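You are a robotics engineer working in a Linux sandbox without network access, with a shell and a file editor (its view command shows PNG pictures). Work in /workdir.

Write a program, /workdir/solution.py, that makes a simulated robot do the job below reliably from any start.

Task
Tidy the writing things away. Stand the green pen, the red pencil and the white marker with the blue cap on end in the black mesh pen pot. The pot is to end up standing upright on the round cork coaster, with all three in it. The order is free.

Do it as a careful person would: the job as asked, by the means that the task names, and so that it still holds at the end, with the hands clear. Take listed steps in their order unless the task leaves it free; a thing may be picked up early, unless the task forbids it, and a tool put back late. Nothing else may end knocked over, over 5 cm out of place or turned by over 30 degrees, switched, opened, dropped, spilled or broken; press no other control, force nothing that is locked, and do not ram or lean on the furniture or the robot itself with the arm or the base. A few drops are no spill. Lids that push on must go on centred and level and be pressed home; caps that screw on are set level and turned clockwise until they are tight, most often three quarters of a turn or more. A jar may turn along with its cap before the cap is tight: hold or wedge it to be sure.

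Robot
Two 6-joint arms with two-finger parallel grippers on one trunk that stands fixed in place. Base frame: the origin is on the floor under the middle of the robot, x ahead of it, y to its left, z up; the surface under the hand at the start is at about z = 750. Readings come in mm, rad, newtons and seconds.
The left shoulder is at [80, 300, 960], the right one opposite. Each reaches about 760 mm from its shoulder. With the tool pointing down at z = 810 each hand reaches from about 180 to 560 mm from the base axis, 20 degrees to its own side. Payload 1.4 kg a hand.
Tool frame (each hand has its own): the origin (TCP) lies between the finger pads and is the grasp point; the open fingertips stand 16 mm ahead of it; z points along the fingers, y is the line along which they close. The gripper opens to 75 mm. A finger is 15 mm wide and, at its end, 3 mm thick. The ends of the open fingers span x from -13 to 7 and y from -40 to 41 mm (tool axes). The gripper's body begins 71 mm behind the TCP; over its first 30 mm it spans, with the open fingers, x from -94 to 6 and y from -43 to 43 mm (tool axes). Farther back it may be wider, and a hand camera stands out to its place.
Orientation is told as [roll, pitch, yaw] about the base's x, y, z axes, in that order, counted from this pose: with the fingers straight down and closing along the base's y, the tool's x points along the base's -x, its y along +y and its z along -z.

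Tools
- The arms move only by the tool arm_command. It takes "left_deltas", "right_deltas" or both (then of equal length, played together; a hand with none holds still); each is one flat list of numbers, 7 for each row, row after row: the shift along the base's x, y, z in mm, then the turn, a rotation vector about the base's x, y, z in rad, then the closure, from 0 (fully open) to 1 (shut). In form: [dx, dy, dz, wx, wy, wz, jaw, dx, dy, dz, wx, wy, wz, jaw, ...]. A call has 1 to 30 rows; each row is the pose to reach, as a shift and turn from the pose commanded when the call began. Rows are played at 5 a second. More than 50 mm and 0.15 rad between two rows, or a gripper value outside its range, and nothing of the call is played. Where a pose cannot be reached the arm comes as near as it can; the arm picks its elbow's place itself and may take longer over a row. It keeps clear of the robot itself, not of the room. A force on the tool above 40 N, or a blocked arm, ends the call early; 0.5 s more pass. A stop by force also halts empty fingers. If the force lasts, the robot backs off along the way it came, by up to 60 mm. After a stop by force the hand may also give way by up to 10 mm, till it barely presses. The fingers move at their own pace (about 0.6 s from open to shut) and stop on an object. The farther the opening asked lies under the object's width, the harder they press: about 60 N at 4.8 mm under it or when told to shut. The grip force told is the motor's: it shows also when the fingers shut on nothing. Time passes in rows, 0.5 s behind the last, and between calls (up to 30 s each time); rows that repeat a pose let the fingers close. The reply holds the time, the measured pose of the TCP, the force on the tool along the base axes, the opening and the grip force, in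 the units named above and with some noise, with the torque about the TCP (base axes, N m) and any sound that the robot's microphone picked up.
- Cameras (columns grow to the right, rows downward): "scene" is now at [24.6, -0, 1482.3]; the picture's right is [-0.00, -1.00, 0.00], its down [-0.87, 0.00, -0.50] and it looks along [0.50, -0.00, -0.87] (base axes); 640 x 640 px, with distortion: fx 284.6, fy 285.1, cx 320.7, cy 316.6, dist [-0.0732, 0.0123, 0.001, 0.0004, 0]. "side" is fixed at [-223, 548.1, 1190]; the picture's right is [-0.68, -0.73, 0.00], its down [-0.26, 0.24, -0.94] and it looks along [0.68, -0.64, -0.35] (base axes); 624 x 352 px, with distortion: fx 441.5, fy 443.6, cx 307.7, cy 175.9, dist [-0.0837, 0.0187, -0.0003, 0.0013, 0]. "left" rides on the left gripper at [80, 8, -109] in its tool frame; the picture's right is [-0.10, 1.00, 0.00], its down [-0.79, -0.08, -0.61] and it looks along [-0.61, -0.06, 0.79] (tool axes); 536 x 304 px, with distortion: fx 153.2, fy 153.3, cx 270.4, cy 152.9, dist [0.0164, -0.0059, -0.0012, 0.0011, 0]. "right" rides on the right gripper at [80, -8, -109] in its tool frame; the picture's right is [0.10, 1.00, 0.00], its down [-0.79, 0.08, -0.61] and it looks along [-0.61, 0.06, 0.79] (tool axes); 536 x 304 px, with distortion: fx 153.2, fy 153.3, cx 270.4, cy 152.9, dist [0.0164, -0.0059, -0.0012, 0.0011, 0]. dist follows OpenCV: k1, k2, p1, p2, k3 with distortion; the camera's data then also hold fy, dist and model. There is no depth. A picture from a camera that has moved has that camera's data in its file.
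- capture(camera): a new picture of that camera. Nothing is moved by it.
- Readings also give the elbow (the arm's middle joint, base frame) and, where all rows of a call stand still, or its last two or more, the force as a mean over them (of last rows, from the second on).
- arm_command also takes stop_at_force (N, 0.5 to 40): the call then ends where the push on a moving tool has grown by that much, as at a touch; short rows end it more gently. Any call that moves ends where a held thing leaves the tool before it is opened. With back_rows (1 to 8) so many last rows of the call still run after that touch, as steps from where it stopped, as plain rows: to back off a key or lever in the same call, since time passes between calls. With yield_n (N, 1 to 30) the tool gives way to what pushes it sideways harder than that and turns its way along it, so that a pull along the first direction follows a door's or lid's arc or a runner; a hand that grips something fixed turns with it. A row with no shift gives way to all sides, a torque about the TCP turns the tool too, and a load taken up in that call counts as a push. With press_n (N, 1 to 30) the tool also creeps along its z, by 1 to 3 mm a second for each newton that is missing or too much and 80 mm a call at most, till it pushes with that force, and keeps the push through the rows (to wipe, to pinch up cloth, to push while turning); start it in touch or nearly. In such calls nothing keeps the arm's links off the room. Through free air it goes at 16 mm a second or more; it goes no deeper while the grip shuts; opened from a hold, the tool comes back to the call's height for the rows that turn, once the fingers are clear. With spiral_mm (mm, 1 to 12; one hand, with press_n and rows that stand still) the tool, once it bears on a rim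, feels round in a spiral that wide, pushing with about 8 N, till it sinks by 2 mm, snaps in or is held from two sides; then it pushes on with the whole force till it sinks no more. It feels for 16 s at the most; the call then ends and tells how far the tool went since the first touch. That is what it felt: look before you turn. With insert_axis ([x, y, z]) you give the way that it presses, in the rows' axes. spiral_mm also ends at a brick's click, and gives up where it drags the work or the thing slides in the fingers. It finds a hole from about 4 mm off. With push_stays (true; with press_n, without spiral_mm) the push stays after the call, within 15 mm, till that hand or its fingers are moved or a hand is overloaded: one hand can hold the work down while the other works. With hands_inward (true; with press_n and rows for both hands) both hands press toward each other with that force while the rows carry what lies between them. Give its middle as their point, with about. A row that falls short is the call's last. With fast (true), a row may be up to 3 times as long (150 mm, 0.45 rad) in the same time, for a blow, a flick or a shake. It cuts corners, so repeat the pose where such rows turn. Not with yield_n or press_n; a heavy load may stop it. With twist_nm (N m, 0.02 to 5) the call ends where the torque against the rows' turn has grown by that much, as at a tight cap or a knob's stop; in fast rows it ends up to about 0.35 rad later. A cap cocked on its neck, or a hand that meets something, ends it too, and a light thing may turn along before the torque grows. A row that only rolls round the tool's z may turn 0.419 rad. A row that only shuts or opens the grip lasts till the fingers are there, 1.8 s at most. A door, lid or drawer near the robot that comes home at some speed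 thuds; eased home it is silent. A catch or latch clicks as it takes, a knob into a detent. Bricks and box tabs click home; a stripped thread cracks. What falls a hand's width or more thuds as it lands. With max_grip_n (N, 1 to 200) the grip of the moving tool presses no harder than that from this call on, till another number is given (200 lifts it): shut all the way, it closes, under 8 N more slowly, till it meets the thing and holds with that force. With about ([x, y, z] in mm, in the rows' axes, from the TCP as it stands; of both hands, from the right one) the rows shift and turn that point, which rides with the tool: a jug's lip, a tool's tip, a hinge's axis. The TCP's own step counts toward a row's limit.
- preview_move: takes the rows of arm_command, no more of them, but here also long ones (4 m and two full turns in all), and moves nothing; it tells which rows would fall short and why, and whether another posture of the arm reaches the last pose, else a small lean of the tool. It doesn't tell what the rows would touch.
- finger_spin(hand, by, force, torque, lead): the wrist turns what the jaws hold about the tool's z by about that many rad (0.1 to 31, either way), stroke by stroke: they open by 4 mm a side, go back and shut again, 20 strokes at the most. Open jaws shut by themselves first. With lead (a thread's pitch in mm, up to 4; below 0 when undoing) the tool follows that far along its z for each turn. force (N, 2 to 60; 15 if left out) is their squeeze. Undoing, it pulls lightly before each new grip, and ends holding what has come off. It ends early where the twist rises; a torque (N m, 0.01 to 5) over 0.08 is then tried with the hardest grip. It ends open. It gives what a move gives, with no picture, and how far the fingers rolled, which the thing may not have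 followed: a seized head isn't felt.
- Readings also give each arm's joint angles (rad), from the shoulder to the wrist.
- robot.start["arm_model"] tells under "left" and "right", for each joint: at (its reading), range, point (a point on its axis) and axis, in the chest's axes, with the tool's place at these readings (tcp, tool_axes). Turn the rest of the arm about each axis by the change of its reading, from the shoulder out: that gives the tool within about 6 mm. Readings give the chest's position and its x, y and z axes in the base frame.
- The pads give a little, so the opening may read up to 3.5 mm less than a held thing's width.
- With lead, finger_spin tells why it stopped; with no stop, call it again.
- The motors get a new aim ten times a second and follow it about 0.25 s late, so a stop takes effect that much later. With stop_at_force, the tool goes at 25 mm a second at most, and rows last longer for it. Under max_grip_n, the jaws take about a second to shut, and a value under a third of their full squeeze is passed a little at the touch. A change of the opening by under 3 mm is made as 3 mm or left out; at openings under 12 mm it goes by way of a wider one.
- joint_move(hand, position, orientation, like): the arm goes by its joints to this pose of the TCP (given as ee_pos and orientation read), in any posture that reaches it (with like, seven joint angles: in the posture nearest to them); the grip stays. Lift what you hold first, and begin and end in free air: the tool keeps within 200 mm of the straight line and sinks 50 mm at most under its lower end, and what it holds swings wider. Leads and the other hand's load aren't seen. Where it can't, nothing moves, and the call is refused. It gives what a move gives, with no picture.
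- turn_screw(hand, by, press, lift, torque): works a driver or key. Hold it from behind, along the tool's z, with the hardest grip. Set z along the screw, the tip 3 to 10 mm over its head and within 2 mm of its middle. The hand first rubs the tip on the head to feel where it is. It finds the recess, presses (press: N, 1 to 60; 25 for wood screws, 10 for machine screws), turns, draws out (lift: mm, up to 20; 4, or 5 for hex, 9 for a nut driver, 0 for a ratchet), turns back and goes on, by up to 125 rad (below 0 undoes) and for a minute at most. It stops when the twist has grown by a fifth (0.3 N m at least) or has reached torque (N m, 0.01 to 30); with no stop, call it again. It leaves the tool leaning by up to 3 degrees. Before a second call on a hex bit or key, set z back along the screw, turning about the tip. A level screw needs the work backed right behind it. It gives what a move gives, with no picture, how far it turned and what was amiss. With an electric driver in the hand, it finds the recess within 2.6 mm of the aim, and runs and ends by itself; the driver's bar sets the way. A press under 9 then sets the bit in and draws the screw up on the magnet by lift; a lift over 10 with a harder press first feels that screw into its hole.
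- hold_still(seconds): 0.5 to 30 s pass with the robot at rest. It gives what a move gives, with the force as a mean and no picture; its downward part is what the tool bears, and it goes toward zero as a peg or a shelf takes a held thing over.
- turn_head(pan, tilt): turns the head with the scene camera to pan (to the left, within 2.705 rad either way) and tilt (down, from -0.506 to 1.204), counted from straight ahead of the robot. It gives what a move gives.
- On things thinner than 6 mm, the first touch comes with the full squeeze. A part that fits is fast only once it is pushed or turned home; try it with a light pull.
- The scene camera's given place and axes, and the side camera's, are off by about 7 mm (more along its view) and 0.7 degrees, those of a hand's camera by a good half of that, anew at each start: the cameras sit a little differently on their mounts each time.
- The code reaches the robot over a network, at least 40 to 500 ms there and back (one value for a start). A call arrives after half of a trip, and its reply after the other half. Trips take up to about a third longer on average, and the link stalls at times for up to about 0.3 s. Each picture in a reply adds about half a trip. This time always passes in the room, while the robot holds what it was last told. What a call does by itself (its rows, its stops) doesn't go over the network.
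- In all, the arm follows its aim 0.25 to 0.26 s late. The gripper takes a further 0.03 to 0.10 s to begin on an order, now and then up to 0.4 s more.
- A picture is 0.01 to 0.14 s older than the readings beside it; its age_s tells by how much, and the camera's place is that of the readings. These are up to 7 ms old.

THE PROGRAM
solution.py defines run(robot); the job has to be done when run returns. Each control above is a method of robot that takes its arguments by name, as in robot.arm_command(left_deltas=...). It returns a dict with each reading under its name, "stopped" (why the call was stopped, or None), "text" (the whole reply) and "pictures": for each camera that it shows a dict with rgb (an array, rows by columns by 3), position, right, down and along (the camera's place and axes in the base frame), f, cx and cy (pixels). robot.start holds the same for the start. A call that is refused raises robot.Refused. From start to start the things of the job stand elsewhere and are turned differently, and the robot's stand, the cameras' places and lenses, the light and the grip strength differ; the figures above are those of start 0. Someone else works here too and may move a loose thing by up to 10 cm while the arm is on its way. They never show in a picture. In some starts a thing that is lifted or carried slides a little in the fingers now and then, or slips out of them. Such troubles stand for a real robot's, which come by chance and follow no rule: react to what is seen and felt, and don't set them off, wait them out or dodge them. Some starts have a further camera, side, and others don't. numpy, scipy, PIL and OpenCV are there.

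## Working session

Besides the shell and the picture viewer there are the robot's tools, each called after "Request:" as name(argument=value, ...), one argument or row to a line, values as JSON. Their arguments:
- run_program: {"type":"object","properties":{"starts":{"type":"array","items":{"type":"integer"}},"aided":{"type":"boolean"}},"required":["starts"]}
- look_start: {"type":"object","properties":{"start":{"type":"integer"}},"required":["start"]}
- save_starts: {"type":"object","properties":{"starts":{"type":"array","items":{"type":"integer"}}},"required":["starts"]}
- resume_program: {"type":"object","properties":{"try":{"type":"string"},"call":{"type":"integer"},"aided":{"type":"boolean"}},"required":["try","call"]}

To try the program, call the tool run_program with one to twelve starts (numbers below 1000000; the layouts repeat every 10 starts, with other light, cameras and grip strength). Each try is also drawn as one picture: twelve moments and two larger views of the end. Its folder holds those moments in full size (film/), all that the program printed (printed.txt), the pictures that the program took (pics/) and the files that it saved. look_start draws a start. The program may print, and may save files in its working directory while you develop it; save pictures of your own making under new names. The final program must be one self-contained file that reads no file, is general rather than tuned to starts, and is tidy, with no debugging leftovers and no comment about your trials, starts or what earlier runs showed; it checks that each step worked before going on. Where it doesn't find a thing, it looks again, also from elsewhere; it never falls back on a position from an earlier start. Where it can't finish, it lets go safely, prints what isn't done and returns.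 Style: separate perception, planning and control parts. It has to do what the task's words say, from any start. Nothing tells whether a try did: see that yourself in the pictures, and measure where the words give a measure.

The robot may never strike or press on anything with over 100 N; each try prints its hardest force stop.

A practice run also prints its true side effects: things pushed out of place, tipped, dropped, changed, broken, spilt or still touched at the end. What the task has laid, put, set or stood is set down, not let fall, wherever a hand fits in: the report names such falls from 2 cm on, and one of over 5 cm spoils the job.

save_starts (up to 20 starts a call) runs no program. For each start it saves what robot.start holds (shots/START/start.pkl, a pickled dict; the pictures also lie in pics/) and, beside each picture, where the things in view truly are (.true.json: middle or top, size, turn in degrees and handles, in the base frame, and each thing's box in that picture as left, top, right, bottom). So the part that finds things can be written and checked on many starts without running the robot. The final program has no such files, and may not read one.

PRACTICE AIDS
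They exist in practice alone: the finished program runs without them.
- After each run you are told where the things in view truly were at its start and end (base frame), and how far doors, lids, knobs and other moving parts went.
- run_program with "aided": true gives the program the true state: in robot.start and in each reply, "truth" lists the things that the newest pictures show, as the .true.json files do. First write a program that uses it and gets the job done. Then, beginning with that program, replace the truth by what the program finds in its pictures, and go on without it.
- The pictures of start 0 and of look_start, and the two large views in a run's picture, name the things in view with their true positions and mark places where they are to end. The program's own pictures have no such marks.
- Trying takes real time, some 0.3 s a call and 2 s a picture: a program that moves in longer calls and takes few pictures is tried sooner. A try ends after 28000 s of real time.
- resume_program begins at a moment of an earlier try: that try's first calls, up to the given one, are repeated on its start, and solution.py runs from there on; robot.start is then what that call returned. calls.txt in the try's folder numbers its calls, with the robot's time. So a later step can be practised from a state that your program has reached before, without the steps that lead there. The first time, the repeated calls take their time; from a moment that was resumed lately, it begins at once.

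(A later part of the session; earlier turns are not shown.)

View /workdir/dev/a.png

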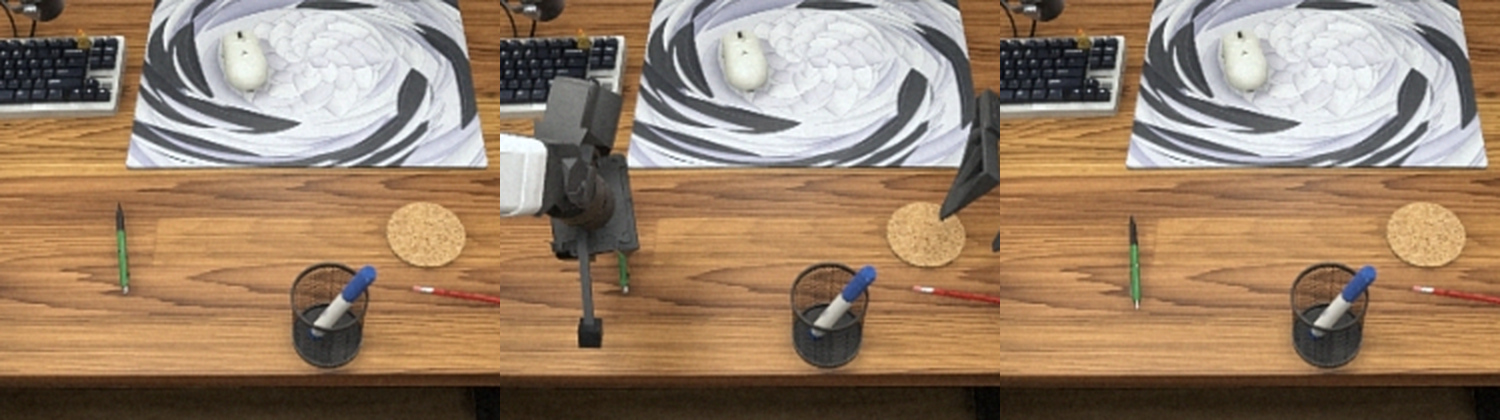

